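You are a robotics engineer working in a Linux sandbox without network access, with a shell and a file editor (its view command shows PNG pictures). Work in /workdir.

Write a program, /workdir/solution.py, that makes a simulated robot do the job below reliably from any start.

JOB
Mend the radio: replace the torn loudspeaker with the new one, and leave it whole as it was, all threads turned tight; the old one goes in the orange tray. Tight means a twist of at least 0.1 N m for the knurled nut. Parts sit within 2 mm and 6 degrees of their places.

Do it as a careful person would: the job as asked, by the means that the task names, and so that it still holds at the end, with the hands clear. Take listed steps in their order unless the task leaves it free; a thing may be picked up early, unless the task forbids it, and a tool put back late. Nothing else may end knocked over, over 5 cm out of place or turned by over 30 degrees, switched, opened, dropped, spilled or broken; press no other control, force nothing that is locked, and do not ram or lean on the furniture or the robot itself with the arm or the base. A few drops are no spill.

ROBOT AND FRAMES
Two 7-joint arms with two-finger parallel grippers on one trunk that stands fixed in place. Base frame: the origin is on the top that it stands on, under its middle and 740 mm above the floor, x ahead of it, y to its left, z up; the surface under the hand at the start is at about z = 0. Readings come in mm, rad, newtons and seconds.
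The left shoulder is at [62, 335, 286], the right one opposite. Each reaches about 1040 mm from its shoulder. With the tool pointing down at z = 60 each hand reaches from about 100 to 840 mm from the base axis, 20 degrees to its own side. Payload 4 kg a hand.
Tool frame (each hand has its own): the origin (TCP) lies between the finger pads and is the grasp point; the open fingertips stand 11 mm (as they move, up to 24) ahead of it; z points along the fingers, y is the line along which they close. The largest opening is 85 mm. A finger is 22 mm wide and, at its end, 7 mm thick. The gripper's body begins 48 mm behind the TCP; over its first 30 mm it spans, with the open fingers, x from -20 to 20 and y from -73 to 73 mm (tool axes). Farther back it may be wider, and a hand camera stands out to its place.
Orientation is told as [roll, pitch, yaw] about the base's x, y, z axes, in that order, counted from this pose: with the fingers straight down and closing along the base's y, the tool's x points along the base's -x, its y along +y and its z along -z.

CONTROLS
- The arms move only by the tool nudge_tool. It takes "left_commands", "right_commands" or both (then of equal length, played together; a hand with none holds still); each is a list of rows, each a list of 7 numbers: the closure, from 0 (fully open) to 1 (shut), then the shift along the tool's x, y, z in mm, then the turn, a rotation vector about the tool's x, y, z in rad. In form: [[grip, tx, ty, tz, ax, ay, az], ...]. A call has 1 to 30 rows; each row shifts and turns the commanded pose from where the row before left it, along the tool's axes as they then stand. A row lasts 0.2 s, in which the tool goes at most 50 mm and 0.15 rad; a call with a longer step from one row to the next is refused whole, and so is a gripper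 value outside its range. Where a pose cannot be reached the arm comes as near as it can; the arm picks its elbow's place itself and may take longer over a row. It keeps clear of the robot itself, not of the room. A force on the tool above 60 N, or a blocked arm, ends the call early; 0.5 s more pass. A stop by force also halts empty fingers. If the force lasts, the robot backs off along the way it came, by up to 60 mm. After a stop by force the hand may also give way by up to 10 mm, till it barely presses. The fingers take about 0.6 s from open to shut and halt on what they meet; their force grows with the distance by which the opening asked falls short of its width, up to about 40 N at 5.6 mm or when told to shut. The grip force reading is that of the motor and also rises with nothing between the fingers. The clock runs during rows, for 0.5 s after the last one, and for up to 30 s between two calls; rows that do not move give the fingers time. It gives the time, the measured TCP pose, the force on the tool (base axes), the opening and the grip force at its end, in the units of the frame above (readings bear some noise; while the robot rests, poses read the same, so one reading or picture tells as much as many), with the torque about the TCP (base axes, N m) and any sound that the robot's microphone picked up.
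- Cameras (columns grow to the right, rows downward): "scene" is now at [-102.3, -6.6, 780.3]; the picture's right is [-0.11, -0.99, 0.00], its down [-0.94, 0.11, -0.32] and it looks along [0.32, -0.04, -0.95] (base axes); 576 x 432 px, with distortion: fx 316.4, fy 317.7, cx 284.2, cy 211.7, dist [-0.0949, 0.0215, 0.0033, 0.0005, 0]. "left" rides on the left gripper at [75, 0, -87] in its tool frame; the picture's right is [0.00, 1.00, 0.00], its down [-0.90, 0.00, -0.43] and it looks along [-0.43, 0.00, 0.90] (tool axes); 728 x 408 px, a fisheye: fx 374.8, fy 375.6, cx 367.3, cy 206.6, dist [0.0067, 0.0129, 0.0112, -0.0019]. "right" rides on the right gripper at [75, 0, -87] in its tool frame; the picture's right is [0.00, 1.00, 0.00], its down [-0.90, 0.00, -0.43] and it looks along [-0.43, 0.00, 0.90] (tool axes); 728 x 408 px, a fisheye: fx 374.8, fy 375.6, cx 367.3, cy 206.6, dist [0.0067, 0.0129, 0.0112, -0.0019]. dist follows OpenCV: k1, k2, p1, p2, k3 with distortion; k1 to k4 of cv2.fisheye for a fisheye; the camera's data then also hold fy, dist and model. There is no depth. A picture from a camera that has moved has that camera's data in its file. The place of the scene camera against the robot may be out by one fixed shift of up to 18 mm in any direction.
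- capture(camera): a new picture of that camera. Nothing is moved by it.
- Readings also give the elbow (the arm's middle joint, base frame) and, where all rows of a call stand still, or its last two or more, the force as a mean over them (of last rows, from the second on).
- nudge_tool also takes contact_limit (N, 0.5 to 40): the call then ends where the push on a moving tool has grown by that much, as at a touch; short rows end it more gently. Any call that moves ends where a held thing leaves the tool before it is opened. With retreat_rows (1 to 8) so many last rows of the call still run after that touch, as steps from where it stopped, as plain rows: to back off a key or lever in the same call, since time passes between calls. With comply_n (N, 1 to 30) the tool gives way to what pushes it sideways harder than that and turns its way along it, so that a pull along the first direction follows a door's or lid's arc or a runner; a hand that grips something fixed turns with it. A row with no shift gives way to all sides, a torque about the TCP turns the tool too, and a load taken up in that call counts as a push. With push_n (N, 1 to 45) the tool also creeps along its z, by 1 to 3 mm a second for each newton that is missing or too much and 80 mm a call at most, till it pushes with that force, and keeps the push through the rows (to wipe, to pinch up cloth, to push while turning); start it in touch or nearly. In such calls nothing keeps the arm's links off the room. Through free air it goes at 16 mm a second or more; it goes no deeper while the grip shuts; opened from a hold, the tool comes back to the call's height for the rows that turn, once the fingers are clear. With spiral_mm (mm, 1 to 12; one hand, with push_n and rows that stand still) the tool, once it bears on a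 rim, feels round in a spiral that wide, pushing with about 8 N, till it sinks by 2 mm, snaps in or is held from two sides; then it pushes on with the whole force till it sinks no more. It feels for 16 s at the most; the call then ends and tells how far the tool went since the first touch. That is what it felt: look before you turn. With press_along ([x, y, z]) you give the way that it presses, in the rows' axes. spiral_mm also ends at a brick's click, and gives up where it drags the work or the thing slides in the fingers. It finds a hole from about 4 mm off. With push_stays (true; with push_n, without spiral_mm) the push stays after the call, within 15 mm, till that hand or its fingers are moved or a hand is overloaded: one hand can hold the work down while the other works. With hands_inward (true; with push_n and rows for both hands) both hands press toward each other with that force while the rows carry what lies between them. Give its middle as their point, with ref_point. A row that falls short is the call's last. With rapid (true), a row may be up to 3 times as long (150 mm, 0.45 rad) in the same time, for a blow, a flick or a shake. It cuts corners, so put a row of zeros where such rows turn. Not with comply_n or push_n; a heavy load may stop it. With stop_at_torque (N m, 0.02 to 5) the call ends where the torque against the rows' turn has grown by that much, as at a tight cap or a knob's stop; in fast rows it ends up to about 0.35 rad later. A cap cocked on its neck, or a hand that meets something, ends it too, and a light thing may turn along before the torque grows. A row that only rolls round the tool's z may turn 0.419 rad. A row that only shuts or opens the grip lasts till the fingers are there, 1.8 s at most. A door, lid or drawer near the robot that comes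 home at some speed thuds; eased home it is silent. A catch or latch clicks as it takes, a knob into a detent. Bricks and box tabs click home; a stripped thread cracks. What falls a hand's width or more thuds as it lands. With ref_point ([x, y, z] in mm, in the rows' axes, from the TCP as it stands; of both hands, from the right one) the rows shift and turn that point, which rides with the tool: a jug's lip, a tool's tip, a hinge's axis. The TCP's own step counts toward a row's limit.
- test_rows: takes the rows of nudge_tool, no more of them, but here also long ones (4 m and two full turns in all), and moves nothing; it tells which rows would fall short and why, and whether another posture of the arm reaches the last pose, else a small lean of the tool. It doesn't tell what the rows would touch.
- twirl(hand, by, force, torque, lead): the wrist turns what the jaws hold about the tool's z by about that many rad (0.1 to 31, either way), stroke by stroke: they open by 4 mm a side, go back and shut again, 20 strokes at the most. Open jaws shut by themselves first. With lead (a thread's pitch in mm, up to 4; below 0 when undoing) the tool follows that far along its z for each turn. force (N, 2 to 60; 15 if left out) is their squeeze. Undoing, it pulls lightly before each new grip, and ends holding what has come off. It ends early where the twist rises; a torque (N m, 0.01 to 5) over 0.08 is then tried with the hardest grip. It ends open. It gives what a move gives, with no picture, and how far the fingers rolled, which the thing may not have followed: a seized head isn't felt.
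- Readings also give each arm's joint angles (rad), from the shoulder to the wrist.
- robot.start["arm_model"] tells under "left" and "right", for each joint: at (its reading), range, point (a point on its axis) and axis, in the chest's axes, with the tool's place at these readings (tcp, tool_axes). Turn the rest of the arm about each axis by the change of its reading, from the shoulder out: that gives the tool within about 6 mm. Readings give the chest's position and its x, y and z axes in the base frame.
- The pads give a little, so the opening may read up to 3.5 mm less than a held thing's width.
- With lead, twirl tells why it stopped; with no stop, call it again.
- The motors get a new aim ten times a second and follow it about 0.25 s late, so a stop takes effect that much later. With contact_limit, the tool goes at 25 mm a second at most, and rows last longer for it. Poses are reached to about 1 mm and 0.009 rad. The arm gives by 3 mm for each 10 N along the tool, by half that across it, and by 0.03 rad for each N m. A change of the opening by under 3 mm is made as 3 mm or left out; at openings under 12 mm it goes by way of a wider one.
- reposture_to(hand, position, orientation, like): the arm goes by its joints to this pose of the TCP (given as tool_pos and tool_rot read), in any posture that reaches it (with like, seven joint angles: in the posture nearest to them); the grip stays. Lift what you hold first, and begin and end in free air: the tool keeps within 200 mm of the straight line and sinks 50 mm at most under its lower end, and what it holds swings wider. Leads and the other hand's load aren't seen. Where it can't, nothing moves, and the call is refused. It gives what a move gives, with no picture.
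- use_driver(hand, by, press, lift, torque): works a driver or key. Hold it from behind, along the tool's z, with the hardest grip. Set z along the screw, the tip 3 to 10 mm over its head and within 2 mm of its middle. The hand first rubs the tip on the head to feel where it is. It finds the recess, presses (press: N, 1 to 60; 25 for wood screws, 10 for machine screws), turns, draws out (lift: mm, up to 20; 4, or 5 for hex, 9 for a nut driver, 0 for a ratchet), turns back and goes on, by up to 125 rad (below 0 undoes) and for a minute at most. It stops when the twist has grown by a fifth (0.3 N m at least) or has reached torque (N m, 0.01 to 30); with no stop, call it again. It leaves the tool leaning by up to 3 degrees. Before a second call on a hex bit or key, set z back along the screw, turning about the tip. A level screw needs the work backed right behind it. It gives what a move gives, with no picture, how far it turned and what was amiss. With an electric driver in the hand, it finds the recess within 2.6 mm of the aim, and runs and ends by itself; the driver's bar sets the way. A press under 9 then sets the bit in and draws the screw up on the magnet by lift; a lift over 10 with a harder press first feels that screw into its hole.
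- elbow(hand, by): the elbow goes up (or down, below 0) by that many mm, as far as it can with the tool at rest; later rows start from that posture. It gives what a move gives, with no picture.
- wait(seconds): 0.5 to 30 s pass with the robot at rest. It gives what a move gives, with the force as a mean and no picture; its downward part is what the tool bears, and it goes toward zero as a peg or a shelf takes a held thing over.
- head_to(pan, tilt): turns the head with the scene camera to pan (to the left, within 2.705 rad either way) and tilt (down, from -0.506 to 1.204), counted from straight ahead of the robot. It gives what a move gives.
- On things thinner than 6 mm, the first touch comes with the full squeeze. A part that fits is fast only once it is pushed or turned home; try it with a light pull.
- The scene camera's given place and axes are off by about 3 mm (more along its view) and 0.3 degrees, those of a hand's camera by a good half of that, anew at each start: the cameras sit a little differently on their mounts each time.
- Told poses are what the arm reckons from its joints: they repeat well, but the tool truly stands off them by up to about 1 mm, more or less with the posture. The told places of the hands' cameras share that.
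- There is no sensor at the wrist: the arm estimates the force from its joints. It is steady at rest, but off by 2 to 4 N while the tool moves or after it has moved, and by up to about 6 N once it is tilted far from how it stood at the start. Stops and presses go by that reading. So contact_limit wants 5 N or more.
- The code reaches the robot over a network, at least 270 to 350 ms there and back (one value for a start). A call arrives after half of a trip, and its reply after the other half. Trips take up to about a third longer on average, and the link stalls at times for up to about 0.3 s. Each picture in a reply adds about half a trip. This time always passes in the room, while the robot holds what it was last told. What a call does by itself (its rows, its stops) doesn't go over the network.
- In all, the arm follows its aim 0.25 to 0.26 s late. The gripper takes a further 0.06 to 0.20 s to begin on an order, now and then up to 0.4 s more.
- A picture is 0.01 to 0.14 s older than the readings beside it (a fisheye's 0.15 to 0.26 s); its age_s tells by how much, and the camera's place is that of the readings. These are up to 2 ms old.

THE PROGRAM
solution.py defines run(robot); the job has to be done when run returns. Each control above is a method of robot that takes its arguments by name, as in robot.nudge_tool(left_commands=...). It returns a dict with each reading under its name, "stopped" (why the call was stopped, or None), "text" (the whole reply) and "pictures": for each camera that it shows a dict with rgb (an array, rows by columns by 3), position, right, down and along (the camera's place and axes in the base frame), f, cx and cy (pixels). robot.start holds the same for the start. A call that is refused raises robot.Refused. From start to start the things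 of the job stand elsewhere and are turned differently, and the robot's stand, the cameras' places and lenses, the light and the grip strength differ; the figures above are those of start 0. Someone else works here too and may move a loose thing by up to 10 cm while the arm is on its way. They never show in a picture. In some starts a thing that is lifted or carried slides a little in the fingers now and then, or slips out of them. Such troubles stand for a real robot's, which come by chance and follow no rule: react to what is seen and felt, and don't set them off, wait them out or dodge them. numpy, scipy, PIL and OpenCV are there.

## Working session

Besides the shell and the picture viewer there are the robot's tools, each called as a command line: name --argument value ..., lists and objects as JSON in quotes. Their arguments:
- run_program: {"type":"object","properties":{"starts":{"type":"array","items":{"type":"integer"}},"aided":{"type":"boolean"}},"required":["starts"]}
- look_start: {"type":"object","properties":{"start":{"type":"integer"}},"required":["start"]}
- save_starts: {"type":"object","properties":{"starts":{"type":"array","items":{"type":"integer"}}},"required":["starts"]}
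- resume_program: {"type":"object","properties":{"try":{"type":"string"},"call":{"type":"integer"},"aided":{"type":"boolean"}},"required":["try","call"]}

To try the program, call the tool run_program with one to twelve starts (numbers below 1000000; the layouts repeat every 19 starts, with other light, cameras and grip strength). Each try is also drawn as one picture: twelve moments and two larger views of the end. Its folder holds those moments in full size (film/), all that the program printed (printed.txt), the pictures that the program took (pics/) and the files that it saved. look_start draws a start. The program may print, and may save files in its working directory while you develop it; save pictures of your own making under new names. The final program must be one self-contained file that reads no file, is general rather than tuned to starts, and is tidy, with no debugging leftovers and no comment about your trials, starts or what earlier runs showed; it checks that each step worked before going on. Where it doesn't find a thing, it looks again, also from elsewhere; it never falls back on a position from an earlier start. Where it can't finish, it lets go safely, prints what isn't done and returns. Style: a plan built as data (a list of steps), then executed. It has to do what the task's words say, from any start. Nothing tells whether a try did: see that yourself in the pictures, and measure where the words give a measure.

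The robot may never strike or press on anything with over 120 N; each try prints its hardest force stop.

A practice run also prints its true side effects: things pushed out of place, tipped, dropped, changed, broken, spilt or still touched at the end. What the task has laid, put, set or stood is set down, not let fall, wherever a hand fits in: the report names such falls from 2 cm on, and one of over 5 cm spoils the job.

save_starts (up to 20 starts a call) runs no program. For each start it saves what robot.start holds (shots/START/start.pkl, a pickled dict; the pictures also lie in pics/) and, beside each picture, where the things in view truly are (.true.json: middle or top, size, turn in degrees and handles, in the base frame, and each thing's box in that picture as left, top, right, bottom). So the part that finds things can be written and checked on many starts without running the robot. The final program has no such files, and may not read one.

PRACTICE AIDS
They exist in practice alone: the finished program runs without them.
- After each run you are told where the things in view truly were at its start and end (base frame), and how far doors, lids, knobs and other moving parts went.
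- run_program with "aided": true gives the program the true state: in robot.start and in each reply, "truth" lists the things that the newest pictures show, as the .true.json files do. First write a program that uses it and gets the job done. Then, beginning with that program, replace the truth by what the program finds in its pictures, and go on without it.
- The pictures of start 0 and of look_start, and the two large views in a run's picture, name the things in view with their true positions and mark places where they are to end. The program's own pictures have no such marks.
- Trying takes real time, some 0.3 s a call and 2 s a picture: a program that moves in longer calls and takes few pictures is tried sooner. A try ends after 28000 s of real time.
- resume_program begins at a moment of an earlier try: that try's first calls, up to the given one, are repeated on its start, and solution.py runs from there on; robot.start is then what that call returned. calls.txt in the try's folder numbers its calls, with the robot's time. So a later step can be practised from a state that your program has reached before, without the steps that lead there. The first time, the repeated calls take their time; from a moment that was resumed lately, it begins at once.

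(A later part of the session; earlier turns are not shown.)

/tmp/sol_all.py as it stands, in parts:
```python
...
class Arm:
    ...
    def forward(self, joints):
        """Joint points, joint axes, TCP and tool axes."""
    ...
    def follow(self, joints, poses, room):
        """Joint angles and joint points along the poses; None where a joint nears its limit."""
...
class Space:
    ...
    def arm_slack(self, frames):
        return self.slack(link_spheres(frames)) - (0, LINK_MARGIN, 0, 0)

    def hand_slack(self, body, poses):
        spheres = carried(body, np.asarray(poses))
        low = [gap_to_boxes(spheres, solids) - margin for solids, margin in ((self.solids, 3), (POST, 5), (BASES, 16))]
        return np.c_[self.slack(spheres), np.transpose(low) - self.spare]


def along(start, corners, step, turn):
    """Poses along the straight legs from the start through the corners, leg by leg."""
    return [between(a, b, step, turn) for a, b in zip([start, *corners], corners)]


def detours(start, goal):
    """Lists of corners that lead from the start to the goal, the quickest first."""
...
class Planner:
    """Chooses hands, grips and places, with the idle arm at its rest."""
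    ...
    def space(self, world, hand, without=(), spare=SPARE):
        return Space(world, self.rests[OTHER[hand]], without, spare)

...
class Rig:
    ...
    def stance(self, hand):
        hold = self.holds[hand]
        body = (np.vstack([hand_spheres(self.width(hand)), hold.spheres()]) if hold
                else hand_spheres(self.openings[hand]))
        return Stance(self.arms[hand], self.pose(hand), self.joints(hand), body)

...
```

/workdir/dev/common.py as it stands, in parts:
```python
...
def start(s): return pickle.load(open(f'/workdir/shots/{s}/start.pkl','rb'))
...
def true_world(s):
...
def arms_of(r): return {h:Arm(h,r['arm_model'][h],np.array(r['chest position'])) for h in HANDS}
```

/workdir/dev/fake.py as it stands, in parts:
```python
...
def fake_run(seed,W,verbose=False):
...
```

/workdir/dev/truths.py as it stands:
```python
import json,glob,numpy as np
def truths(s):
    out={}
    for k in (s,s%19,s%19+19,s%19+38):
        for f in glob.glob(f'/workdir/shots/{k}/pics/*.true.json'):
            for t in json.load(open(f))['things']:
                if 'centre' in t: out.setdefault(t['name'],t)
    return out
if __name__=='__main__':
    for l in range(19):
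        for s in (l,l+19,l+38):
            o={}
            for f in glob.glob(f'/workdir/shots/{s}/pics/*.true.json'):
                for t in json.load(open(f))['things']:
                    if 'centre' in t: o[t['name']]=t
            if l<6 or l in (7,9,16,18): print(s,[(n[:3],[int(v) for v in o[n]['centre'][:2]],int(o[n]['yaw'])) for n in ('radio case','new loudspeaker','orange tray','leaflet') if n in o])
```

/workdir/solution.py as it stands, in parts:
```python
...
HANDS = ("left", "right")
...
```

```bash
cd /workdir; sed -n 1,300p src/h_job.py
```

```text
# ---------------------------------------------------------------- moving and looking

SURE = 0.36          # the least score of a sighting that is believed
TABLE_MIDDLE = np.array([130.0, 0.0, 0.0, 0.0])


class Missing(Trouble):
    """A thing is not where it was thought to be."""

    def __init__(self, thing):
        super().__init__(f"the {thing.name} is not to be seen where it was")
        self.thing = thing


class Worker:
    """Moves the hands among the things, and keeps track of where these are."""

    def __init__(self, robot):
        self.rig = Rig(robot)
        self.planner = Planner(self.rig.arms)
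        self.world = World({}, frozenset([PANEL, RING, OLD_SPEAKER, *KNOBS.values(), *NUTS.values()]))

    def travel(self, hand, goal, opening=None, then=()):
        if opening is not None:
            self.rig.openings[hand] = opening
        space = Space(self.world, self.rig.stance(OTHER[hand]))
        way = route(self.rig.stance(hand), goal, space, then, 0.6 * JOINT_ROOM)
        if not way:
            raise Trouble(f"the {hand} hand finds no free way")
        self.rig.move(hand, way[0])

    def retire(self, hand):
        """Bring the hand to its rest, and the arm into its plain posture."""
        rest = self.planner.rests[hand]
        if math.dist(self.rig.pose(hand)[:3], rest.pose[:3]) > 10:
            try:
                self.travel(hand, rest.pose, REST_OPENING)
            except Trouble:
                self.travel(hand, np.r_[rest.pose[:3], self.rig.pose(hand)[3:]])
        if np.abs(self.rig.joints(hand) - rest.joints).max() > 0.2:
            self.rig.reposture(hand, rest)

    def alone(self, hand, goal, opening=None, then=()):
        """Go to the goal with the other hand out of the way."""
        self.retire(OTHER[hand])
        try:
            self.travel(hand, goal, opening, then)
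        except Trouble:
            if self.rig.holds[hand]:
                raise
            self.retire(hand)
            self.travel(hand, goal, opening, then)

    def sight(self, view, thing, place, reach, twist=0.1):
        """Where the picture shows the thing near that place, if it does."""
        hulls = self.world.hulls((thing, self.world.bearer(place)))
        hulls += [corners(solids_of(hold.thing, hold.place(self.rig.pose(hand)))[0])
                  for hand, hold in self.rig.holds.items() if hold]
        sighting = view.hiding(hulls=hulls).best_match(thing, self.world.outline(thing), place, reach, twist)
        return sighting.place if sighting.score > SURE and sighting.seen > 0.2 else None

    def see(self, view, thing):
        """Correct the thing's place from the picture; tells by how much."""
        thing = RADIO if thing in self.world.fitted else thing
        before = self.world.place(thing)
        for reach, twist in ((9.0, 0.1), (30.0, 0.3), (120.0, math.pi)):
            place = self.sight(view, thing, before, reach, twist)
            if place is not None:
                self.world = self.world.setting(thing, place)
                return apart(thing, before, place)
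        raise Missing(thing)

    def search(self, thing):
        """Look for the thing round its last known place, from one side after another."""
        for hand, pose in self.planner.viewpoints(self.world, self.world.place(thing)[:2]):
            try:
                self.alone(hand, pose, LOOK_OPENING)
                return self.see(self.rig.view(hand), thing)
            except Trouble:
                continue
        raise Missing(thing)

    def table_span(self, view, leaflet):
        """From which x to which the table reaches: from its open edge to the leaflet."""
        grid = np.stack(np.meshgrid(np.arange(-200, 600, 5.0), np.arange(-250, 250, 5.0), [0.0], indexing="ij"), -1)[:, :, 0]
        clear = view.sample(view.clear, grid, cv2.INTER_NEAREST) > 0
        table = clear & (view.sample(view.tinted(-0.12, 0.06).rgb, grid)[..., 0] > 150)
        xs = grid[table.sum(1) > np.maximum(0.3 * clear.sum(1), 8), 0, 0]
        if not len(xs):
            raise Trouble("the table is not to be seen")
        return (xs.min() + 6, leaflet[0] + 40) if leaflet[0] > 0 else (leaflet[0] - 40, xs.max() - 6)

    def survey(self, things):
        """Find these things with the scene camera, turning the head for those that don't show."""
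        for hand in HANDS:
            self.retire(hand)
        wanted = list(things)
        for pan in (0.0, 0.5, -0.5):
            self.rig.turn_head(pan)
            view = self.rig.view("scene")
            if LEAFLET not in self.world.places:
                leaflet = max((view.best_match(LEAFLET, LEAFLET.outline, np.array([x, 0, 0, yaw]), 220, 0.52)
                               for x, yaw in ((330, -math.pi / 2), (-150, math.pi / 2))),
                              key=lambda sighting: sighting.score * sighting.seen)
                if leaflet.score < 0.2:
                    continue
                self.world = replace(self.world.setting(LEAFLET, leaflet.place), span=self.table_span(view, leaflet.place))
            for thing in list(wanted):
                others = view.hiding(hulls=self.world.hulls(wanted))
                sighting = others.best_match(thing, self.world.outline(thing), TABLE_MIDDLE, 340, math.pi)
                if sighting.score > (0.35 if thing.tint else 0.5) and sighting.seen > 0.4:
                    self.world = self.world.setting(thing, sighting.place)
                    wanted.remove(thing)
            if not wanted:
                return
        raise Trouble(f"the {wanted[0].name} is nowhere to be seen")

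    # ------------------------------------------------------------ handling

    def grasp(self, hand, hold, yaw, place):
        """Go down round the thing at that place and shut the fingers on it."""
        rig, thing = self.rig, hold.thing
        low = hold.pose(place, yaw)
        flush = place[2] + thing.bite < 0
        touched = rig.descend(hand, raised(low, -3) if flush else low, 9.0 if flush else 4.0)
        if touched and rig.pose(hand)[2] > low[2] + (4.5 if flush else 2.0):
            raise Trouble(f"the fingers met something on their way round the {thing.name}")
        if flush:
            rig.openings[hand] = 0.0
            rig.push(hand, 4.0)
        rig.jaws(hand, 0.0)
        if abs(rig.width(hand) - thing.width) > 1.5:
            raise Trouble(f"the fingers missed the {thing.name}")
        offset = in_frame_of(rig.pose(hand), place) * (1, 0, 1)
        return replace(hold, offset=offset, turn=hold.turn if thing.period else rig.pose(hand)[3] - place[3])

    def lift(self, hand, hold, z):
        """Raise the gripped thing, which has to come freely."""
        slow = hold.thing.entry - hold.place(self.rig.pose(hand))[2] if hold.thing in self.world.fitted else 0.0
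        before, low = self.world, self.rig.pose(hand)
        self.rig.holds[hand], self.world = hold, self.world.lifting(hold.thing)
        if not self.rig.draw_up(hand, z, max(slow, 4.0)):
            self.rig.holds[hand], self.world = None, before
            self.rig.move(hand, [low])
            raise Trouble(f"the {hold.thing.name} does not come free")

    def fetch(self, thing, plan):
        """Take the thing as plan() says, which is asked again if the thing has moved; gives the site for leaving it."""
        for _ in range(4):
            carry = plan()
            if not carry:
                raise Trouble(f"no hand can carry the {thing.name} from where it is")
            pick, drop = carry
            self.alone(pick.hand, pick.high, thing.width + GAPE, [pick.low])
            if self.see(self.rig.view(pick.hand), thing) < 7:
                place, yaw = self.world.place(thing), pick.low[3]
                yaw += wrap(place[3] + pick.hold.turn - yaw) if thing.period else 0
                self.lift(pick.hand, self.grasp(pick.hand, pick.hold, yaw, place), pick.lifted[2])
                return drop
        raise Trouble(f"the {thing.name} does not stay in one place")

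    def fetch_for(self, thing, target, hands=HANDS):
        """Take the thing so that it can go to target(), by way of the table if need be; gives the hand."""
        holds = holds_for(thing)
        if not self.planner.carry_to(self.world, holds, target(), hands):
            drop = self.fetch(thing, lambda: self.planner.relay(self.world, holds, target()))
            self.stow(drop.hand, drop.low)
        return self.fetch(thing, lambda: self.planner.carry_to(self.world, holds, target(), hands)).hand

    def bring(self, hand, sites):
        """Carry the held thing to the best of these sites."""
        site = self.planner.delivery(self.world, self.rig.stance(hand), sites, spare=0.0)
        if site:
            self.travel(hand, site.lifted, then=[site.low])
        return site

    def bring_over(self, hand, place):
        hold = self.rig.holds[hand]
        site = self.bring(hand, self.planner.drops(self.world, hand, hold, place, spare=0.0))
        if not site:
            raise Trouble(f"the {hand} hand cannot bring the {hold.thing.name} to its place")
        return site

    def set_down(self, hand, place):
        """Lower the held thing till it stands, let go and rise."""
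        rig, hold = self.rig, self.rig.holds[hand]
        low = hold.pose(place, rig.pose(hand)[3])
        if not rig.descend(hand, raised(low, -5)) or rig.pose(hand)[2] > low[2] + 10:
            raise Trouble(f"the {hold.thing.name} finds no footing")
        stood = hold.place(rig.pose(hand))
        stood[2] = place[2]
        rig.let_go(hand)
        self.world = self.world.setting(hold.thing, stood)
        rig.rise(hand, low[2] + hover_rise(self.world, place))

    def stow(self, hand, near):
        """Set the held thing aside on the table."""
        hold = self.rig.holds[hand]
        for sites in itertools.islice(self.planner.spots(self.world, hand, hold, near), 8):
            site = self.bring(hand, sites)
            if site:
                return self.set_down(hand, hold.place(site.low))
        raise Trouble(f"there is no room for the {hold.thing.name}")

    def back_out(self, hand):
        """Lift the hand straight out from among the things."""
        rig = self.rig
        if not rig.holds[hand] and rig.openings[hand] == 0 and rig.width(hand) > 4:
            rig.let_go(hand)
        stance = rig.stance(hand)
        poses = np.array([raised(stance.pose, up) for up in np.arange(0, 200, 5.0)])
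        spheres = carried(stance.body, poses)
        lowest = (spheres[..., 2] - spheres[..., 3]).min(1)
        free = (gap_to_boxes(spheres, self.world.solids()) > 6) & (lowest > 30)
        if not free[0] and not (rig.holds[hand] and rig.holds[hand].thing is RADIO):
            rig.rise(hand, poses[free.argmax() if free.any() else -1, 2])


# ---------------------------------------------------------------- the steps of the job

NUT_OPENING = 28.0
NUT_TURNS = (THREAD_TOP - PANEL_TOP) / THREAD_PITCH
LOOSE_THINGS = (TRAY, RADIO, NEW_SPEAKER)


def roll(grip, angle):
    """Rows that turn the tool about its own axis; a positive angle tightens."""
    count = math.ceil(abs(angle) / 0.41)
    return [[grip, 0, 0, 0, 0, 0, angle / count]] * count


class Mender(Worker):
    """Each step may be begun again after a mishap, and goes on from what is already done."""

    def __init__(self, robot):
        super().__init__(robot)
        self.home = None
        self.turns = dict.fromkeys(NUTS.values(), 0.0)   # by how many turns each nut has been undone

    def clear_arms(self):
        for hand in HANDS:
            if self.rig.pose(hand)[2] < 370:
                self.rig.rise(hand, 380.0)
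        for hand in sorted(HANDS, key=lambda hand: -SIDE[hand] * self.rig.pose(hand)[1]):
            self.retire(hand)

    def find_things(self):
        """Survey the table, and correct the scene camera's place by a closer look at the radio."""
        self.survey(LOOSE_THINGS)
        rough = self.world.places[RADIO]
        if self.search(RADIO) > 30:
            raise Trouble("the radio has moved since the survey")
        self.home = self.world.places[RADIO]
        shift = (self.home - rough) * (1, 1, 0, 0)
        self.rig.shifts["scene"] += shift[:3]
        places = {thing: place + shift for thing, place in self.world.places.items()}
        self.world = replace(self.world, places={**places, RADIO: self.home}, span=tuple(self.world.span + shift[0]))

    def move_radio(self, place):
        hand = self.fetch(RADIO, lambda: self.planner.carry_to(self.world, holds_for(RADIO), place)).hand
        self.bring_over(hand, place)
        self.set_down(hand, place)
        self.see(self.rig.view(hand), RADIO)

    def make_room(self):
        """Have the radio where both hands can work on it, and book spots for its large parts."""
        self.world = self.world.unbooked()
        bench = self.planner.bench(self.world)
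        if bench is None:
            raise Trouble("there is no place where both hands can work on the radio")
        if bench is not self.world.places[RADIO]:
            self.move_radio(bench)
        planned = self.planner.layout(self.world.setting(RADIO, bench))
        self.world = (planned or self.world).setting(RADIO, self.world.places[RADIO])

    def calibrate(self, hand):
        """Find how the hand's camera is off its given place, from how the radio seems to move as the hand turns."""
        points = [self.world.seat(part) for part in (PANEL, *NUTS.values())]
        poses = max((self.planner.lookouts(self.world, hand, point, 108.0) for point in points),
                    key=lambda poses: min(len(poses), 7))
        if len(poses) < 4:
            raise Trouble(f"the {hand} hand cannot turn over the radio")
        spread = min((len(poses) - 1) // 2, 3)
        outline, shots = self.world.outline(RADIO), []
        self.rig.shifts[hand] = np.zeros(3)
        poses = poses[(len(poses) - 1) // 2 - spread::spread][:3]
        for pose in sorted(poses, key=lambda pose: -SIDE[hand] * pose[3]):
            self.alone(hand, pose, LOOK_OPENING)
            view = self.rig.view(hand)
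            self.see(view, RADIO)
            shots.append((view, axes_of(self.rig.pose(hand)), view.fit(outline, self.world.places[RADIO], rises=True).place))
        z = np.mean([place[2] for _, _, place in shots])
        seen = np.array([view.fit(outline, (*place[:2], z, place[3])).place for view, _, place in shots])
        effect = np.vstack([np.c_[np.eye(2), -axes[:2, :2]] for _, axes, _ in shots])
        solution = np.linalg.lstsq(effect, seen[:, :2].ravel(), rcond=None)[0]
        if np.abs(effect @ solution - seen[:, :2].ravel()).max() > 1.5:
            raise Trouble("the views of the radio do not agree")
        self.rig.shifts[hand] = np.array([*solution[2:], z])
```

```bash
cd /workdir; sed -n 300,570p src/h_job.py; cat dev/fake.py dev/lib.py dev/common.py dev/base.py
```

```text
        self.rig.shifts[hand] = np.array([*solution[2:], z])
        self.world = self.world.setting(RADIO, (*solution[:2], 0.0, seen[:, 3].mean()))

    def ready_speaker(self):
        """Bring the new loudspeaker to where a hand can take it straight into the radio."""
        holds, seat = holds_for(NEW_SPEAKER), self.world.seat(NEW_SPEAKER)
        if not self.planner.carry_to(self.world, holds, seat):
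            drop = self.fetch(NEW_SPEAKER, lambda: self.planner.relay(self.world, holds, seat))
            self.stow(drop.hand, drop.low)

    def station(self, end):
        station = next(self.planner.stations(self.world, end), None)
        if not station:
            raise Trouble(f"the hands cannot both come to the {SHAFTS[end]} shaft")
        return station

    def man(self, part, share):
        """Bring one hand over the part's shaft, that far through its sweep, and hold the radio down with the other."""
        rig, hold = self.rig, Hold.meant(part)
        for _ in range(4):
            station, seat = self.station(part.end), self.world.seat(part)
            low = hold.pose(seat, np.interp(share, (0, 1), station.yaws))
            self.alone(station.hand, raised(low, hover_rise(self.world, seat)), part.width + GAPE,
                       [low, *(hold.pose(seat, yaw) for yaw in station.yaws)])
            if self.see(rig.view(station.hand), RADIO) < 3:
                break
        else:
            raise Trouble("the radio does not stay in one place")
        holder = OTHER[station.hand]
        self.travel(holder, raised(station.press, PRESS_RISE), 0.0, [station.press])
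        if not rig.descend(holder, raised(station.press, -5)) or rig.pose(holder)[2] > station.press[2] + 3.5:
            raise Trouble("the holding hand did not find the panel")
        rig.play(holder, [raised(rig.pose(holder), -4)])
        return station.hand, low[3], station.yaws[1] - station.yaws[0]

    def stop_holding(self, hand):
        self.rig.rise(hand, self.rig.pose(hand)[2] + PRESS_RISE + 4)
        self.retire(hand)

    def pull_off(self, knob):
        if knob in self.world.fitted:
            hand, yaw, _ = self.man(knob, 0.5)
            seat, z = self.world.seat(knob), self.rig.pose(hand)[2]
            self.lift(hand, self.grasp(hand, Hold.meant(knob), yaw, seat), z)
            self.stop_holding(OTHER[hand])
            self.stow(hand, seat)

    def go_round(self, hand, nut, yaw, z):
        """Put the open fingers round the nut that stands at height z, right about its shaft."""
        low = Hold.meant(nut).pose(np.r_[self.world.seat(nut)[:2], z, 0.0], yaw)
        self.rig.openings[hand] = NUT_OPENING
        if self.rig.descend(hand, low, 4.0) and self.rig.pose(hand)[2] > low[2] + 2:
            raise Trouble(f"the fingers met something on their way round the {nut.name}")
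        self.rig.move(hand, [low])

    def stroke(self, hand, nut, angle, press=0.0):
        """Grip the nut, turn it, let go and turn back."""
        ajar = closure(NUT_OPENING)
        down, up = ([[grip, 0, 0, way * press, 0, 0, 0]] * bool(press) for grip, way in ((1, 1), (ajar, -1)))
        before = self.rig.pose(hand)
        stopped = self.rig.send(hand, [[1, 0, 0, 0, 0, 0, 0], *down, *roll(1, angle),
                                       [ajar, 0, 0, 0, 0, 0, 0], *up, *roll(ajar, -angle)])
        if stopped or abs(self.rig.pose(hand)[3] - before[3]) > 0.1:
            raise Trouble(f"the hand was stopped while turning the {nut.name}")
        self.turns[nut] -= angle / (2 * math.pi)

    def unscrew(self, nut):
        if nut in self.world.fitted:
            hand, yaw, sweep = self.man(nut, 0.0)
            seat, z = self.world.seat(nut), self.rig.pose(hand)[2]
            self.go_round(hand, nut, yaw, PANEL_TOP)
            self.turns[nut] = min(self.turns[nut], NUT_TURNS - 1)
            while self.turns[nut] < NUT_TURNS + 1.2:
                self.stroke(hand, nut, -sweep)
            self.rig.rise(hand, self.rig.pose(hand)[2] + THREAD_TOP - PANEL_TOP + 1)
            self.lift(hand, self.grasp(hand, Hold.meant(nut), yaw, np.r_[seat[:2], THREAD_TOP, seat[3]]), z)
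            self.stop_holding(OTHER[hand])
            self.stow(hand, seat)

    def take_out(self, part):
        if part in self.world.fitted:
            drop = self.fetch(part, lambda: self.planner.carry_aside(self.world, holds_for(part)))
            self.stow(drop.hand, drop.low)

    def tray_floor(self):
        return self.world.places[TRAY] + (0, 0, TRAY_FLOOR, 0)

    def discard(self, speaker):
        hand = self.fetch_for(speaker, self.tray_floor)
        for _ in range(3):
            self.bring_over(hand, self.tray_floor())
            if self.see(self.rig.view(hand), TRAY) < 12:
                return self.set_down(hand, self.tray_floor())
        raise Trouble("the tray does not stay in one place")

    def check_hold(self, hand, view):
        """Measure how the thing sits in the hand."""
        hold, pose = self.rig.holds[hand], self.rig.pose(hand)
        thing, meant = hold.thing, hold.place(pose)
        sighting = view.best_match(thing, thing.outline, meant, 6.0, 0.05)
        if sighting.score < SURE or apart(thing, meant, sighting.place) > 2.5:
            raise Trouble(f"the {thing.name} has shifted in the fingers")
        self.rig.holds[hand] = hold.seen(sighting.place, pose)

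    def put_in(self, part):
        """Set the part into its seat; a nut goes as far as its thread."""
        if part in self.world.fitted:
            return
        rig = self.rig

        def seat():
            place = self.world.seat(part)
            return np.r_[place[:2], THREAD_TOP, place[3]] if part in NUTS.values() else place

        hands = HANDS
        if part is PANEL:
            carry = self.planner.carry_to(self.world, holds_for(part), seat())
            if carry:
                self.alone(carry[1].hand, carry[1].high, part.width + GAPE)
                self.see(rig.view(carry[1].hand), RADIO)
                hands = [carry[1].hand]
        hand = self.fetch_for(part, seat, hands)
        for _ in range(3):
            site = self.bring_over(hand, seat())
            view = rig.view(hand)
            self.check_hold(hand, view)
            if part is not PANEL and self.see(view, RADIO) > 7:
                continue
            if self.insert(hand, seat()):
                rig.let_go(hand)
                self.world = self.world.fitting(part)
                rig.rise(hand, site.high[2])
                return
            rig.rise(hand, site.high[2])
        raise Trouble(f"the {part.name} does not go into its seat")

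    def insert(self, hand, seat):
        """Lower the held part into its seat; tells whether it went home."""
        rig, hold = self.rig, self.rig.holds[hand]
        part, start = hold.thing, rig.pose(hand)
        low = hold.pose(seat, start[3] + (wrap(seat[3] + hold.turn - start[3]) if part.keyed else 0))
        depth = part.entry - seat[2] + 3
        rig.move(hand, [at_height(low, start[2]), raised(low, depth)])
        if not rig.descend(hand, raised(low, -3), depth + 3):
            return False
        if part in KNOBS.values() and rig.pose(hand)[2] < low[2] + 3.5:
            for force in (20.0, 30.0):
                rig.push(hand, force, 6)
                if rig.heard("snap"):
                    return True
            return False
        return rig.pose(hand)[2] < low[2] + 2.0

    def slips(self, hand, nut, angle):
        """One stroke in which the fingers' width tells whether they ride over the corners of a tight nut."""
        rig, widths, ajar = self.rig, [], closure(NUT_OPENING)
        for rows in ([[1, 0, 0, 0, 0, 0, 0], *roll(1, angle - 0.6)], *[roll(1, 0.2)] * 3):
            rig.send(hand, rows)
            widths.append(rig.width(hand))
        rig.send(hand, [[ajar, 0, 0, 0, 0, 0, 0], *roll(ajar, -angle)])
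        if min(widths) < nut.width - 3:
            raise Trouble(f"the fingers have lost the {nut.name}")
        return max(widths) - min(widths) > 1.0

    def tighten(self, nut):
        rig = self.rig
        hand, yaw, sweep = self.man(nut, 1.0)
        z = rig.pose(hand)[2]
        self.go_round(hand, nut, yaw, PANEL_TOP)
        self.turns[nut] = min(self.turns[nut], NUT_TURNS)
        while self.turns[nut] > 0:
            self.stroke(hand, nut, sweep, 0.8 if self.turns[nut] > NUT_TURNS - 2 else 0.0)
        slipped = 0
        for _ in range(16):
            slipped = slipped + 1 if self.slips(hand, nut, math.pi / 2) else 0
            if slipped == 2:
                break
        top = Hold.meant(nut).pose(self.world.seat(nut), yaw) + (0, 0, nut.height - nut.bite, 0, 0, 0)
        rig.rise(hand, top[2] + 9)
        rig.jaws(hand, 12.0)
        down = rig.descend(hand, raised(top, -4), 13.0) and rig.pose(hand)[2] < top[2] + 2
        rig.rise(hand, z)
        self.stop_holding(OTHER[hand])
        if slipped < 2 or not down:
            self.turns[nut] = 0.0 if down else 3.0
            raise Trouble(f"the {nut.name} is not tight on the panel")

    def restore_radio(self):
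        """Put the radio back where it stood, or as near to that as it can be set down."""
        here = self.world.places[RADIO]
        away = (here - self.home) * (1, 1, 0, 0) / max(math.dist(here[:2], self.home[:2]), 30.0)
        if apart(RADIO, here, self.home) > 15:
            places = [self.home + away * short for short in (0, 10, 20, 30)]
            self.move_radio(next((place for place in places
                                  if self.planner.carry_to(self.world, holds_for(RADIO), place)), self.home))

    def finish(self):
        for hand in HANDS:
            self.retire(hand)

    def recover(self, trouble):
        """Come out of a mishap to a known state: hands empty and at rest, and all things found."""
        if isinstance(trouble, Slipped):
            self.world = self.world.setting(trouble.thing, trouble.place * (1, 1, 0, 1))
        self.let_go_safely()
        if self.home is not None:
            if isinstance(trouble, (Slipped, Missing)):
                self.search(trouble.thing)

    def let_go_safely(self):
        for hand in HANDS:
            self.back_out(hand)
        for hand in sorted(HANDS, key=lambda hand: bool(self.rig.holds[hand])):
            if self.rig.holds[hand]:
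                self.stow(hand, self.rig.pose(hand))
            self.retire(hand)


# ---------------------------------------------------------------- the plan

PLAN = [
    ("move the arms out of the way", Mender.clear_arms),
    ("find the radio, the tray and the new loudspeaker", Mender.find_things),
    ("set the radio where both hands can work on it", Mender.make_room),
    *[(f"true up the {hand} hand's camera", Mender.calibrate, hand) for hand in HANDS],
    ("bring the new loudspeaker within reach", Mender.ready_speaker),
    *[(f"pull off the {knob.name}", Mender.pull_off, knob) for knob in KNOBS.values()],
    *[(f"unscrew the {nut.name}", Mender.unscrew, nut) for nut in NUTS.values()],
    ("lift off the front panel", Mender.take_out, PANEL),
    ("lift out the clamp ring with the grille", Mender.take_out, RING),
    ("lay the torn loudspeaker in the tray", Mender.discard, OLD_SPEAKER),
    ("seat the new loudspeaker", Mender.put_in, NEW_SPEAKER),
    ("put back the clamp ring with the grille", Mender.put_in, RING),
    ("put back the front panel", Mender.put_in, PANEL),
    *[step for nut in NUTS.values() for step in ((f"set the {nut.name} on its shaft", Mender.put_in, nut),
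                                                 (f"turn the {nut.name} tight", Mender.tighten, nut))],
    *[(f"press on the {knob.name}", Mender.put_in, knob) for knob in KNOBS.values()],
    ("put the radio back in its place", Mender.restore_radio),
    ("take the hands clear", Mender.finish),
]
ATTEMPTS = 4


def carry_out(mender, robot, words, action, *things):
    trouble = None
    for _ in range(ATTEMPTS):
        try:
            if trouble:
                mender.recover(trouble)
            action(mender, *things)
            return True
        except (Trouble, robot.Refused) as error:
            print(f"While trying to {words}: {error}.")
            trouble = error
    return False


def run(robot):
    mender = Mender(robot)
    for number, step in enumerate(PLAN):
        if not carry_out(mender, robot, *step):
            carry_out(mender, robot, "let go safely", Mender.let_go_safely)
            print("Not done: " + "; ".join(words for words, *_ in PLAN[number:]) + ".")
            return
    print("The radio is mended, and the torn loudspeaker is in the tray.")
"""A crude stand-in for the robot, to try the planning on many layouts."""
from common import *
import lib
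class Refused(Exception): pass
class Fake:
    Refused=Refused
    def __init__(s,seed,W):
        s.start=dict(start(seed)); s.arms=arms_of(s.start); s.W=W; s.t=0; s.r=dict(s.start); s.r['text']=''; s.calls=0; s.pics=0; s.m=None; s.worst={}
        s.p={h:np.array(s.r[h+'_tool_pos'],float) for h in HANDS}; s.A={h:Rotation.from_euler('xyz',s.r[h+'_tool_rot']).as_matrix()@DOWN for h in HANDS}
        s.tight=0
    def read(s,h,q):
        s.r=dict(s.r); s.r[h+'_tool_pos']=s.p[h].tolist(); s.r[h+'_tool_rot']=Rotation.from_matrix(s.A[h]@DOWN).as_euler('xyz').tolist(); s.r[h+'_joint angles']=list(q); s.r['time']=s.t; s.r['stopped']=None; s.r['text']=''
    def gripped(s,h):
        m=s.m
        if m.rig.holds[h]: return m.rig.holds[h].thing
        if RADIO not in m.world.places: return None
        tip=s.p[h]+s.A[h][:,2]*22; best=None
        for t in [*m.world.unbooked().places,*m.world.fitted]:
            if t in (LEAFLET,TRAY): continue
            pl=m.world.place(t); d=math.dist(pl[:2],tip[:2]); dz=abs(tip[2]-pl[2]-t.bite-(3 if t.end else 0))
            if d<(80 if t is RADIO else 5) and dz<6.5 and (best is None or dz<best[0]): best=(dz,t)
    def nudge_tool(s,left_commands=None,right_commands=None,contact_limit=None,push_n=None):
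        h='left' if left_commands else 'right'; rows=left_commands or right_commands; assert 1<=len(rows)<=30
        q=np.array(s.r[h+'_joint angles']); s.calls+=1; s.t+=0.9; stopped=None; m=s.m; w=s.r[h+'_grip_width']
        for g,*v in rows:
            v=np.array(v); roll=not np.any(v[:5]); assert np.linalg.norm(v[:3])<=50 and np.linalg.norm(v[3:])<=(0.419 if roll else 0.15),v
            s.p[h]=s.p[h]+s.A[h]@v[:3]; s.A[h]=s.A[h]@Rotation.from_rotvec(v[3:]).as_matrix(); s.t+=0.2 if np.any(v) or len(rows)>1 and g<1 else 0.5
            pose=pose_from(s.p[h],s.A[h]); f=s.arms[h].follow(q,[pose,pose],-9); assert f,'unreachable'
            q=f[0][-1]; s.worst['room']=min(s.worst.get('room',9),s.arms[h].room(q).min())
            t=s.gripped(h) if g==1 else None; w=t.width if t else 85*(1-g)
            if t and t in NUTS.values() and m.turns[t]<=0 and len(rows)==1 and np.any(v): s.tight+=1; w+=(s.tight%2)*1.4-0.7
            if contact_limit and v[2]>0.3:
                hold=m.rig.holds[h]; z=None
                if hold:
                    pl=hold.place(pose); pl1=pl+(0,0,9,0); b=m.world.bearer(pl1) ; z=pl[2]-(0 if b is None else 4 if b is TRAY else 42 if hold.thing in NUTS.values() else hold.thing.seat)
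                else:
                    sp=carried(finger_spheres(w),pose[None])[0]; low=(sp[:,2]-sp[:,3]).min(); z=low-(36 if w<1 else 44 if w<13 else 0)
                if z<0: s.p[h][2]-=z; stopped='touch'; break
        s.read(h,q); s.r[h+'_grip_width']=w; s.r['stopped']=stopped
        if push_n and push_n>15: s.r['text']='heard: snap'
        return s.r
    def reposture_to(s,hand,position,orientation,like):
        s.p[hand]=np.array(position); s.A[hand]=Rotation.from_euler('xyz',orientation).as_matrix()@DOWN; s.t+=2; s.read(hand,like); s.worst['rep']=s.worst.get('rep',0)+1; return s.r
    def head_to(s,pan,tilt): return s.r
def fake_run(seed,W,verbose=False):
    R=Fake(seed,W); rng=np.random.default_rng(seed)
    class V:
        def fit(s,o,place,turns=True,rises=False): return Sighting(np.array(place,float),1,1)
        def best_match(s,t,o,place,reach,twist): return Sighting(np.array(place,float),1,1)
    class M(Mender):
        def sight(s,view,thing,place,reach,twist=0.1): return place+np.r_[rng.normal(0,0.3,2),0,rng.normal(0,0.003)*bool(thing.period)]
        def survey(s,things):
            for h in HANDS: s.retire(h)
            if RADIO not in s.world.places: s.world=W
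    m=M(R); R.m=m
    def view(c): R.pics+=1; R.t+=0.5; return V()
    m.rig.view=view; t0=time.process_time(); notes=[]
    for words,action,*things in PLAN:
        t1=time.process_time(); ts=R.t
        ok=carry_out(m,R,words,action,*things)
        if verbose: print(f'   {words}: sim {R.t-ts:.0f} cpu {time.process_time()-t1:.1f}',[m.world.places[t][:2].round() for t in things if t in m.world.places])
        if not ok: break
    return f'{"ok " if ok else "FAIL "+words} sim {R.t:.0f} calls {R.calls} pics {R.pics} cpu {time.process_time()-t0:.0f} {({k:round(float(v),2) for k,v in R.worst.items()})}'
if __name__=='__main__':
    for s in map(int,[a for a in sys.argv[1:] if a!='-v']): print(s,fake_run(s,true_world(s),'-v' in sys.argv),flush=True)
import glob,sys,pickle,os
import numpy as np
np.set_printoptions(precision=2, suppress=True, linewidth=170)
SRC=''.join(open(f).read() for f in sorted(glob.glob('/workdir/src/*.py')))
open('/tmp/sol_all.py','w').write(SRC)
exec(compile(SRC,'/tmp/sol_all.py','exec'))
from lib import *
import time,json
from truths import truths
def T(tr,name): return [t for t in tr if t['name']==name and 'centre' in t]
def start(s): return pickle.load(open(f'/workdir/shots/{s}/start.pkl','rb'))
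REV={7:((-102,-140,84),(0,165,90),215),9:((-68,24,90),None,310),16:((-66,-7,90),(97,128,-68),315),18:((-127,135,90),None,265)}
def true_world(s):
    tr=truths(s); L=s%19; P={}
    def pl(t): return np.array([*t['centre'][:2],0,math.radians(t['yaw'])])
    P[RADIO]=pl(tr['radio case']); P[NEW_SPEAKER]=pl(tr['new loudspeaker'])
    if 'orange tray' in tr: P[TRAY]=pl(tr['orange tray'])
    else:
        x,y,a=REV[L][1] if L in REV else (135,-140,-90); P[TRAY]=np.array([x,y,0,math.radians(a)])
    if L in REV:
        x,y,a=REV[L][0]; P[LEAFLET]=np.array([x,y,0,math.radians(a)]); span=(x,REV[L][2])
    else:
        p=pl(tr['leaflet']); p[:2]-=heading(p[3]+math.pi/2)*96.5; P[LEAFLET]=p; span=(-50,p[0]+60)
    return World(P,frozenset([PANEL,RING,OLD_SPEAKER,*KNOBS.values(),*NUTS.values()]),span)
def arms_of(r): return {h:Arm(h,r['arm_model'][h],np.array(r['chest position'])) for h in HANDS}
import numpy as np, cv2, pickle, os, time
from scipy.spatial.transform import Rotation as Rot
np.set_printoptions(precision=2, suppress=True, linewidth=160)
R0 = np.diag([-1.0, 1.0, -1.0])
def rot_of(rpy): return Rot.from_euler('xyz', rpy).as_matrix() @ R0
def rpy_of(R): return Rot.from_matrix(R @ R0).as_euler('xyz')
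def down(yaw, pitch=0.0, roll=0.0):
    return Rot.from_euler('xyz', [np.radians(roll), np.radians(pitch), np.radians(yaw)]).as_matrix() @ R0
class Bot:
    def __init__(s, robot):
        s.r = robot; s.last = robot.start; s.grip = {h: 1 - robot.start[h + '_grip_width'] / 85.0 if robot.start[h + '_grip_width']<84 else 0.0 for h in ('left', 'right')}; s.n = 0
    def pos(s, h): return np.array(s.last[h + '_tool_pos'], float)
    def rot(s, h): return rot_of(s.last[h + '_tool_rot'])
    def rep(s, h, tag=''):
        r = s.last
        print(tag, h, 't', r['time'], 'pos', r[h + '_tool_pos'], 'rot', np.degrees(r[h + '_tool_rot']), 'F', r[h + '_wrist_force'], 'M', r[h + '_moment'], 'w', r[h + '_grip_width'], 'gf', r[h + '_gripper_force'], 'q', np.array(r[h+'_joint angles']), 'e', np.round(r[h+'_elbow']))
        ex = [l for l in r['text'].split('\n') if not l.startswith(('left_', 'right_', 'time', 'chest', 'head', 'pictures', 'left joints', 'right joints'))]
        if ex: print('     ', ex)
    def rows(s, h, p, R=None, grip=None, step=40.0, astep=0.14, p0=None, Ra=None):
        p0 = s.pos(h) if p0 is None else p0; Ra = s.rot(h) if Ra is None else Ra
        R = Ra if R is None else R
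        g = s.grip[h] if grip is None else grip
        rv = Rot.from_matrix(Ra.T @ R).as_rotvec()
        d = np.asarray(p, float) - p0
        n = int(max(1, np.ceil(np.linalg.norm(d) / step), np.ceil(np.linalg.norm(rv) / astep)))
        out = []
        for i in range(n):
            Ri = Ra @ Rot.from_rotvec(rv * i / n).as_matrix()
            out.append([float(g)] + list(map(float, Ri.T @ d / n)) + list(map(float, rv / n)))
        return out
    def send(s, h, rows, **kw):
        for i in range(0, len(rows), 30):
            s.last = s.r.nudge_tool(**{h + '_commands': rows[i:i + 30]}, **kw)
            s.grip[h] = rows[i:i+30][-1][0]
            if s.last['stopped']: break
        return s.last
    def move(s, h, p, R=None, grip=None, step=40.0, tag='move', **kw):
        s.send(h, s.rows(h, p, R, grip, step), **kw); s.rep(h, tag); return s.last
    def jaw(s, h, width, tag='jaw'):
        s.send(h, [[float(np.clip(1 - width / 85.0, 0, 1)), 0, 0, 0, 0, 0, 0]]); s.rep(h, tag); return s.last
    def snap(s, cam, name=None):
        r = s.r.capture(camera=cam)
        p = r['pictures'][cam]
        if name:
            pickle.dump({'pic': p, 'read': {k: v for k, v in r.items() if k != 'pictures'}}, open(name + '.pkl', 'wb'))
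        s.cap = r
        return p
    def truth(s, cam='scene', names=None):
        s.snap(cam)
        for t in s.cap.get('truth', []):
            if 'centre' in t and t['name'] not in ('leaflet',) and (names is None or any(n in t['name'] for n in names)):
                print('      T', t['name'], t['centre'], t['size'], t['yaw'], t['tilt'], t['foot_top_z'])
        return s.cap.get('truth', [])
    def tr(s, names=None, r=None):
        for t in (r or s.last).get('truth', []):
            if 'centre' in t and t['name'] not in ('leaflet',) and (names is None or any(n in t['name'] for n in names)):
                print('      T', t['name'], t['centre'], t['size'], t['yaw'], t['tilt'], t['foot_top_z'])
    def test(s, h, p, R, n=20):
        p0 = s.pos(h); d = np.linalg.norm(np.asarray(p) - p0)
        ang = np.linalg.norm(Rot.from_matrix(s.rot(h).T @ R).as_rotvec())
        rows = s.rows(h, p, R, step=d / n + 1e-3, astep=ang / n + 1e-3)
        r = s.r.test_rows(**{h + '_commands': rows}); print('test', h, p, len(rows), r['text']); return r
    def both(s, pl, Rl, pr, Rr, gl=None, gr=None, **kw):
        a = s.rows('left', pl, Rl, gl); c = s.rows('right', pr, Rr, gr)
        n = max(len(a), len(c))
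        a += [[a[-1][0]] + [0] * 6] * (n - len(a)); c += [[c[-1][0]] + [0] * 6] * (n - len(c))
        s.last = s.r.nudge_tool(left_commands=a, right_commands=c, **kw); s.grip = {'left': a[-1][0], 'right': c[-1][0]}
        s.rep('left', 'both'); s.rep('right', 'both')
def lean(R, toward_deg, by_deg):
    """lean the tool so that the wrist goes toward the given compass direction"""
    a = np.radians(toward_deg)
    return Rot.from_rotvec(np.radians(by_deg) * np.array([-np.sin(a), np.cos(a), 0])).as_matrix() @ R
def tfind(b,name,near=None,r=None):
    ts=[t for t in (r or b.last)['truth'] if name in t['name'] and 'centre' in t]
    if not ts: return None
    return ts[0] if near is None else min(ts,key=lambda t:np.linalg.norm(np.array(t['centre'][:2])-np.array(near)[:2]))
def go(b,h,p,R=None,**kw):
    b.send(h,b.rows(h,p,R,kw.pop('grip',None),kw.pop('step',45)),**kw)
def brief(b,h,tag,names=()):
    r=b.last; print(tag,'t',r['time'],r[h+'_tool_pos'],np.round(np.degrees(r[h+'_tool_rot']),1),'F',r[h+'_wrist_force'],'Mz',r[h+'_moment'][2],'w',r[h+'_grip_width'],r['stopped'] and r['stopped'][:90],[l for l in r['text'].split('\n') if 'heard' in l or 'reach' in l or 'leant' in l])
    s=''
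    for n in names:
        t=tfind(b,n,b.pos(h))
        if t: s+=' | %s %s y%d t%d z%s'%(n,[int(v) for v in t['centre'][:2]],t['yaw'],t['tilt'],[int(v) for v in t['foot_top_z']])
    if s: print('      ',s)
def look(b,cam,name=None):
    p=b.snap(cam,name); b.last=dict(b.last); b.last['truth']=b.cap['truth']; return p
```

```bash
cd /workdir/dev; cat > d1.py <<'E'
from common import *
r=start(0); P=Planner(arms_of(r)); W=true_world(0)
for h in HANDS:
    sp=P.space(W,h,spare=0)
    print(h,sp.hand_slack(P.rests[h].body,[P.rests[h].pose]), sp.arm_slack(P.arms[h].forward(P.rests[h].joints)[0][None]), P.rests[h].joints, P.arms[h].limits.T)
E
python3 d1.py; python3 fake.py -v 0 2>&1 | tail -30
```

```text
left [[447.69 511.9  139.55  19.37 436.47 477.72 242.65]] [[249.17 540.54 255.03  37.73]] [-0.01 -0.03  0.01  1.53  0.    1.64  0.54] [[-3.05 -2.2  -3.05  0.03 -3.05 -2.04 -3.05]
 [ 3.05  2.2   3.05  2.53  3.05  2.04  3.05]]
right [[447.69 511.9  173.78  19.37 417.04 477.72 242.65]] [[249.36 540.54 292.65  37.5 ]] [-0.01 -0.03  0.01  1.53  0.    1.64  0.54] [[-3.05 -2.2  -3.05  0.03 -3.05 -2.04 -3.05]
 [ 3.05  2.2   3.05  2.53  3.05  2.04  3.05]]
   move the arms out of the way: sim 14 cpu 0.1 []
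   find the radio, the tray and the new loudspeaker: sim 4 cpu 0.3 []
   set the radio where both hands can work on it: sim 0 cpu 4.1 []
   true up the left hand's camera: sim 15 cpu 0.1 []
While trying to true up the right hand's camera: the left hand finds no free way.
While trying to true up the right hand's camera: the left hand finds no free way.
While trying to true up the right hand's camera: the left hand finds no free way.
While trying to true up the right hand's camera: the left hand finds no free way.
   true up the right hand's camera: sim 0 cpu 1.3 []
0 FAIL true up the right hand's camera sim 33 calls 9 pics 4 cpu 6 {'room': 0.34, 'rep': 1.0}
```

```bash
cd /workdir/dev; cat > d2.py <<'E'
from fake import *
import fake, lib
g=lib.__dict__
orig=g['route']
def route2(stance,goal,space,then=(),room=JOINT_ROOM):
    r=orig(stance,goal,space,then,room)
    if r is None and goal[2]>400:
        print('start',stance.pose,stance.joints,'goal',goal); print(space.hand_slack(stance.body,[stance.pose,goal]))
        for corners in detours(stance.pose,goal)[:4]:
            legs=np.vstack(along(stance.pose,corners,40,0.2)); print(len(corners),space.hand_slack(stance.body,legs).min(0))
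            f=stance.arm.follow(stance.joints,legs,-9); print(f and (f[0].min(0),f[0].max(0),space.arm_slack(f[1]).min(0)))
        sys.exit()
    return r
g['route']=route2
print(fake_run(0,true_world(0),True))
E
python3 d2.py
```

```text
   move the arms out of the way: sim 14 cpu 0.1 []
   find the radio, the tray and the new loudspeaker: sim 4 cpu 0.3 []
   set the radio where both hands can work on it: sim 0 cpu 4.1 []
   true up the left hand's camera: sim 15 cpu 0.1 []
start [195.04 -25.04 108.    -0.    -0.    -0.  ] [ 0.45  0.83 -1.22  1.99  0.94  1.04  1.02] goal [360.   335.   420.     2.62   0.     0.  ]
[[ 79.08 201.79  75.38 217.96  39.11  70.42 199.61]
 [447.69 511.9  139.57  19.37 436.47 477.72 242.65]]
1 [ 95.15 221.83  65.02  19.37  42.27  95.7  154.87]
(array([-1.45,  0.22, -1.91,  1.5 ,  0.22,  1.03,  0.28]), array([ 0.34,  0.75, -1.25,  2.06,  0.86,  1.67,  0.93]), array([191.86, 238.63, 189.39, -71.69]))
2 [ 89.53 225.55  61.98  19.37  34.1   87.92 107.95]
(array([-1.49,  0.22, -1.98,  1.5 ,  0.22,  0.96,  0.28]), array([ 0.35,  0.75, -1.24,  2.21,  0.87,  1.67,  0.91]), array([186.7 , 245.62, 189.09, -96.1 ]))
2 [ 89.41 222.85  64.07  19.37  34.8   87.8  119.55]
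(array([-1.47,  0.23, -1.98,  1.5 ,  0.23,  0.96,  0.26]), array([ 0.36,  0.75, -1.24,  2.18,  0.87,  1.67,  0.91]), array([186.35, 243.29, 188.54, -90.67]))
2 [ 84.45 201.    69.63  19.37  56.09  90.65 157.61]
(array([-1.44,  0.23, -1.92,  1.5 ,  0.23,  1.08,  0.27]), array([ 0.42,  0.8 , -1.27,  2.02,  0.88,  1.67,  1.06]), array([182.26, 214.6 , 179.75, -74.8 ]))
```

```bash
cd /workdir; ls runs; ls runs/023*; ls runs/023*/film; ls shots/7 shots/7/pics; ls pics | head
```

```text
002_start1
003_start5
004_start8
005_start0
006_start0
007_start0
008_start0
009_start0
010_start0
011_start0
012_start0
013_start0
014_start0
015_start0
016_start0
017_start0
018_start0
019_start0
020_start0
020_start16
023_start15
023_start22
023_start38
023_start47
runs/023_start15:
calls.txt
film
film.png
pics
printed.txt
s0.pkl
solution.py

runs/023_start22:
calls.txt
film
film.png
pics
printed.txt
s0.pkl
solution.py

runs/023_start38:
calls.txt
film
film.png
pics
printed.txt
s0.pkl
solution.py

runs/023_start47:
calls.txt
film
film.png
pics
printed.txt
s0.pkl
solution.py
runs/023_start15/film:
00_0s.png
01_0s.png
02_9s.png
03_9s.png
04_14s.png
05_14s.png
06_23s.png
07_23s.png
08_28s.png
09_28s.png
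10_28s.png
11_28s.png

runs/023_start22/film:
00_0s.png
01_0s.png
02_8s.png
03_8s.png
04_15s.png
05_15s.png
06_21s.png
07_21s.png
08_25s.png
09_25s.png
10_25s.png
11_25s.png

runs/023_start38/film:
00_0s.png
01_9s.png
02_9s.png
03_14s.png
04_14s.png
05_22s.png
06_22s.png
07_28s.png
08_28s.png
09_28s.png
10_28s.png
11_28s.png

runs/023_start47/film:
00_0s.png
01_0s.png
02_10s.png
03_10s.png
04_15s.png
05_15s.png
06_24s.png
07_24s.png
08_28s.png
09_28s.png
10_29s.png
11_29s.png
shots/7:
pics
start.pkl

shots/7/pics:
000_left.json
000_left.png
000_left.true.json
000_right.json
000_right.png
000_right.true.json
000_scene.json
000_scene.png
000_scene.true.json
a.png
all.png
b.png
```

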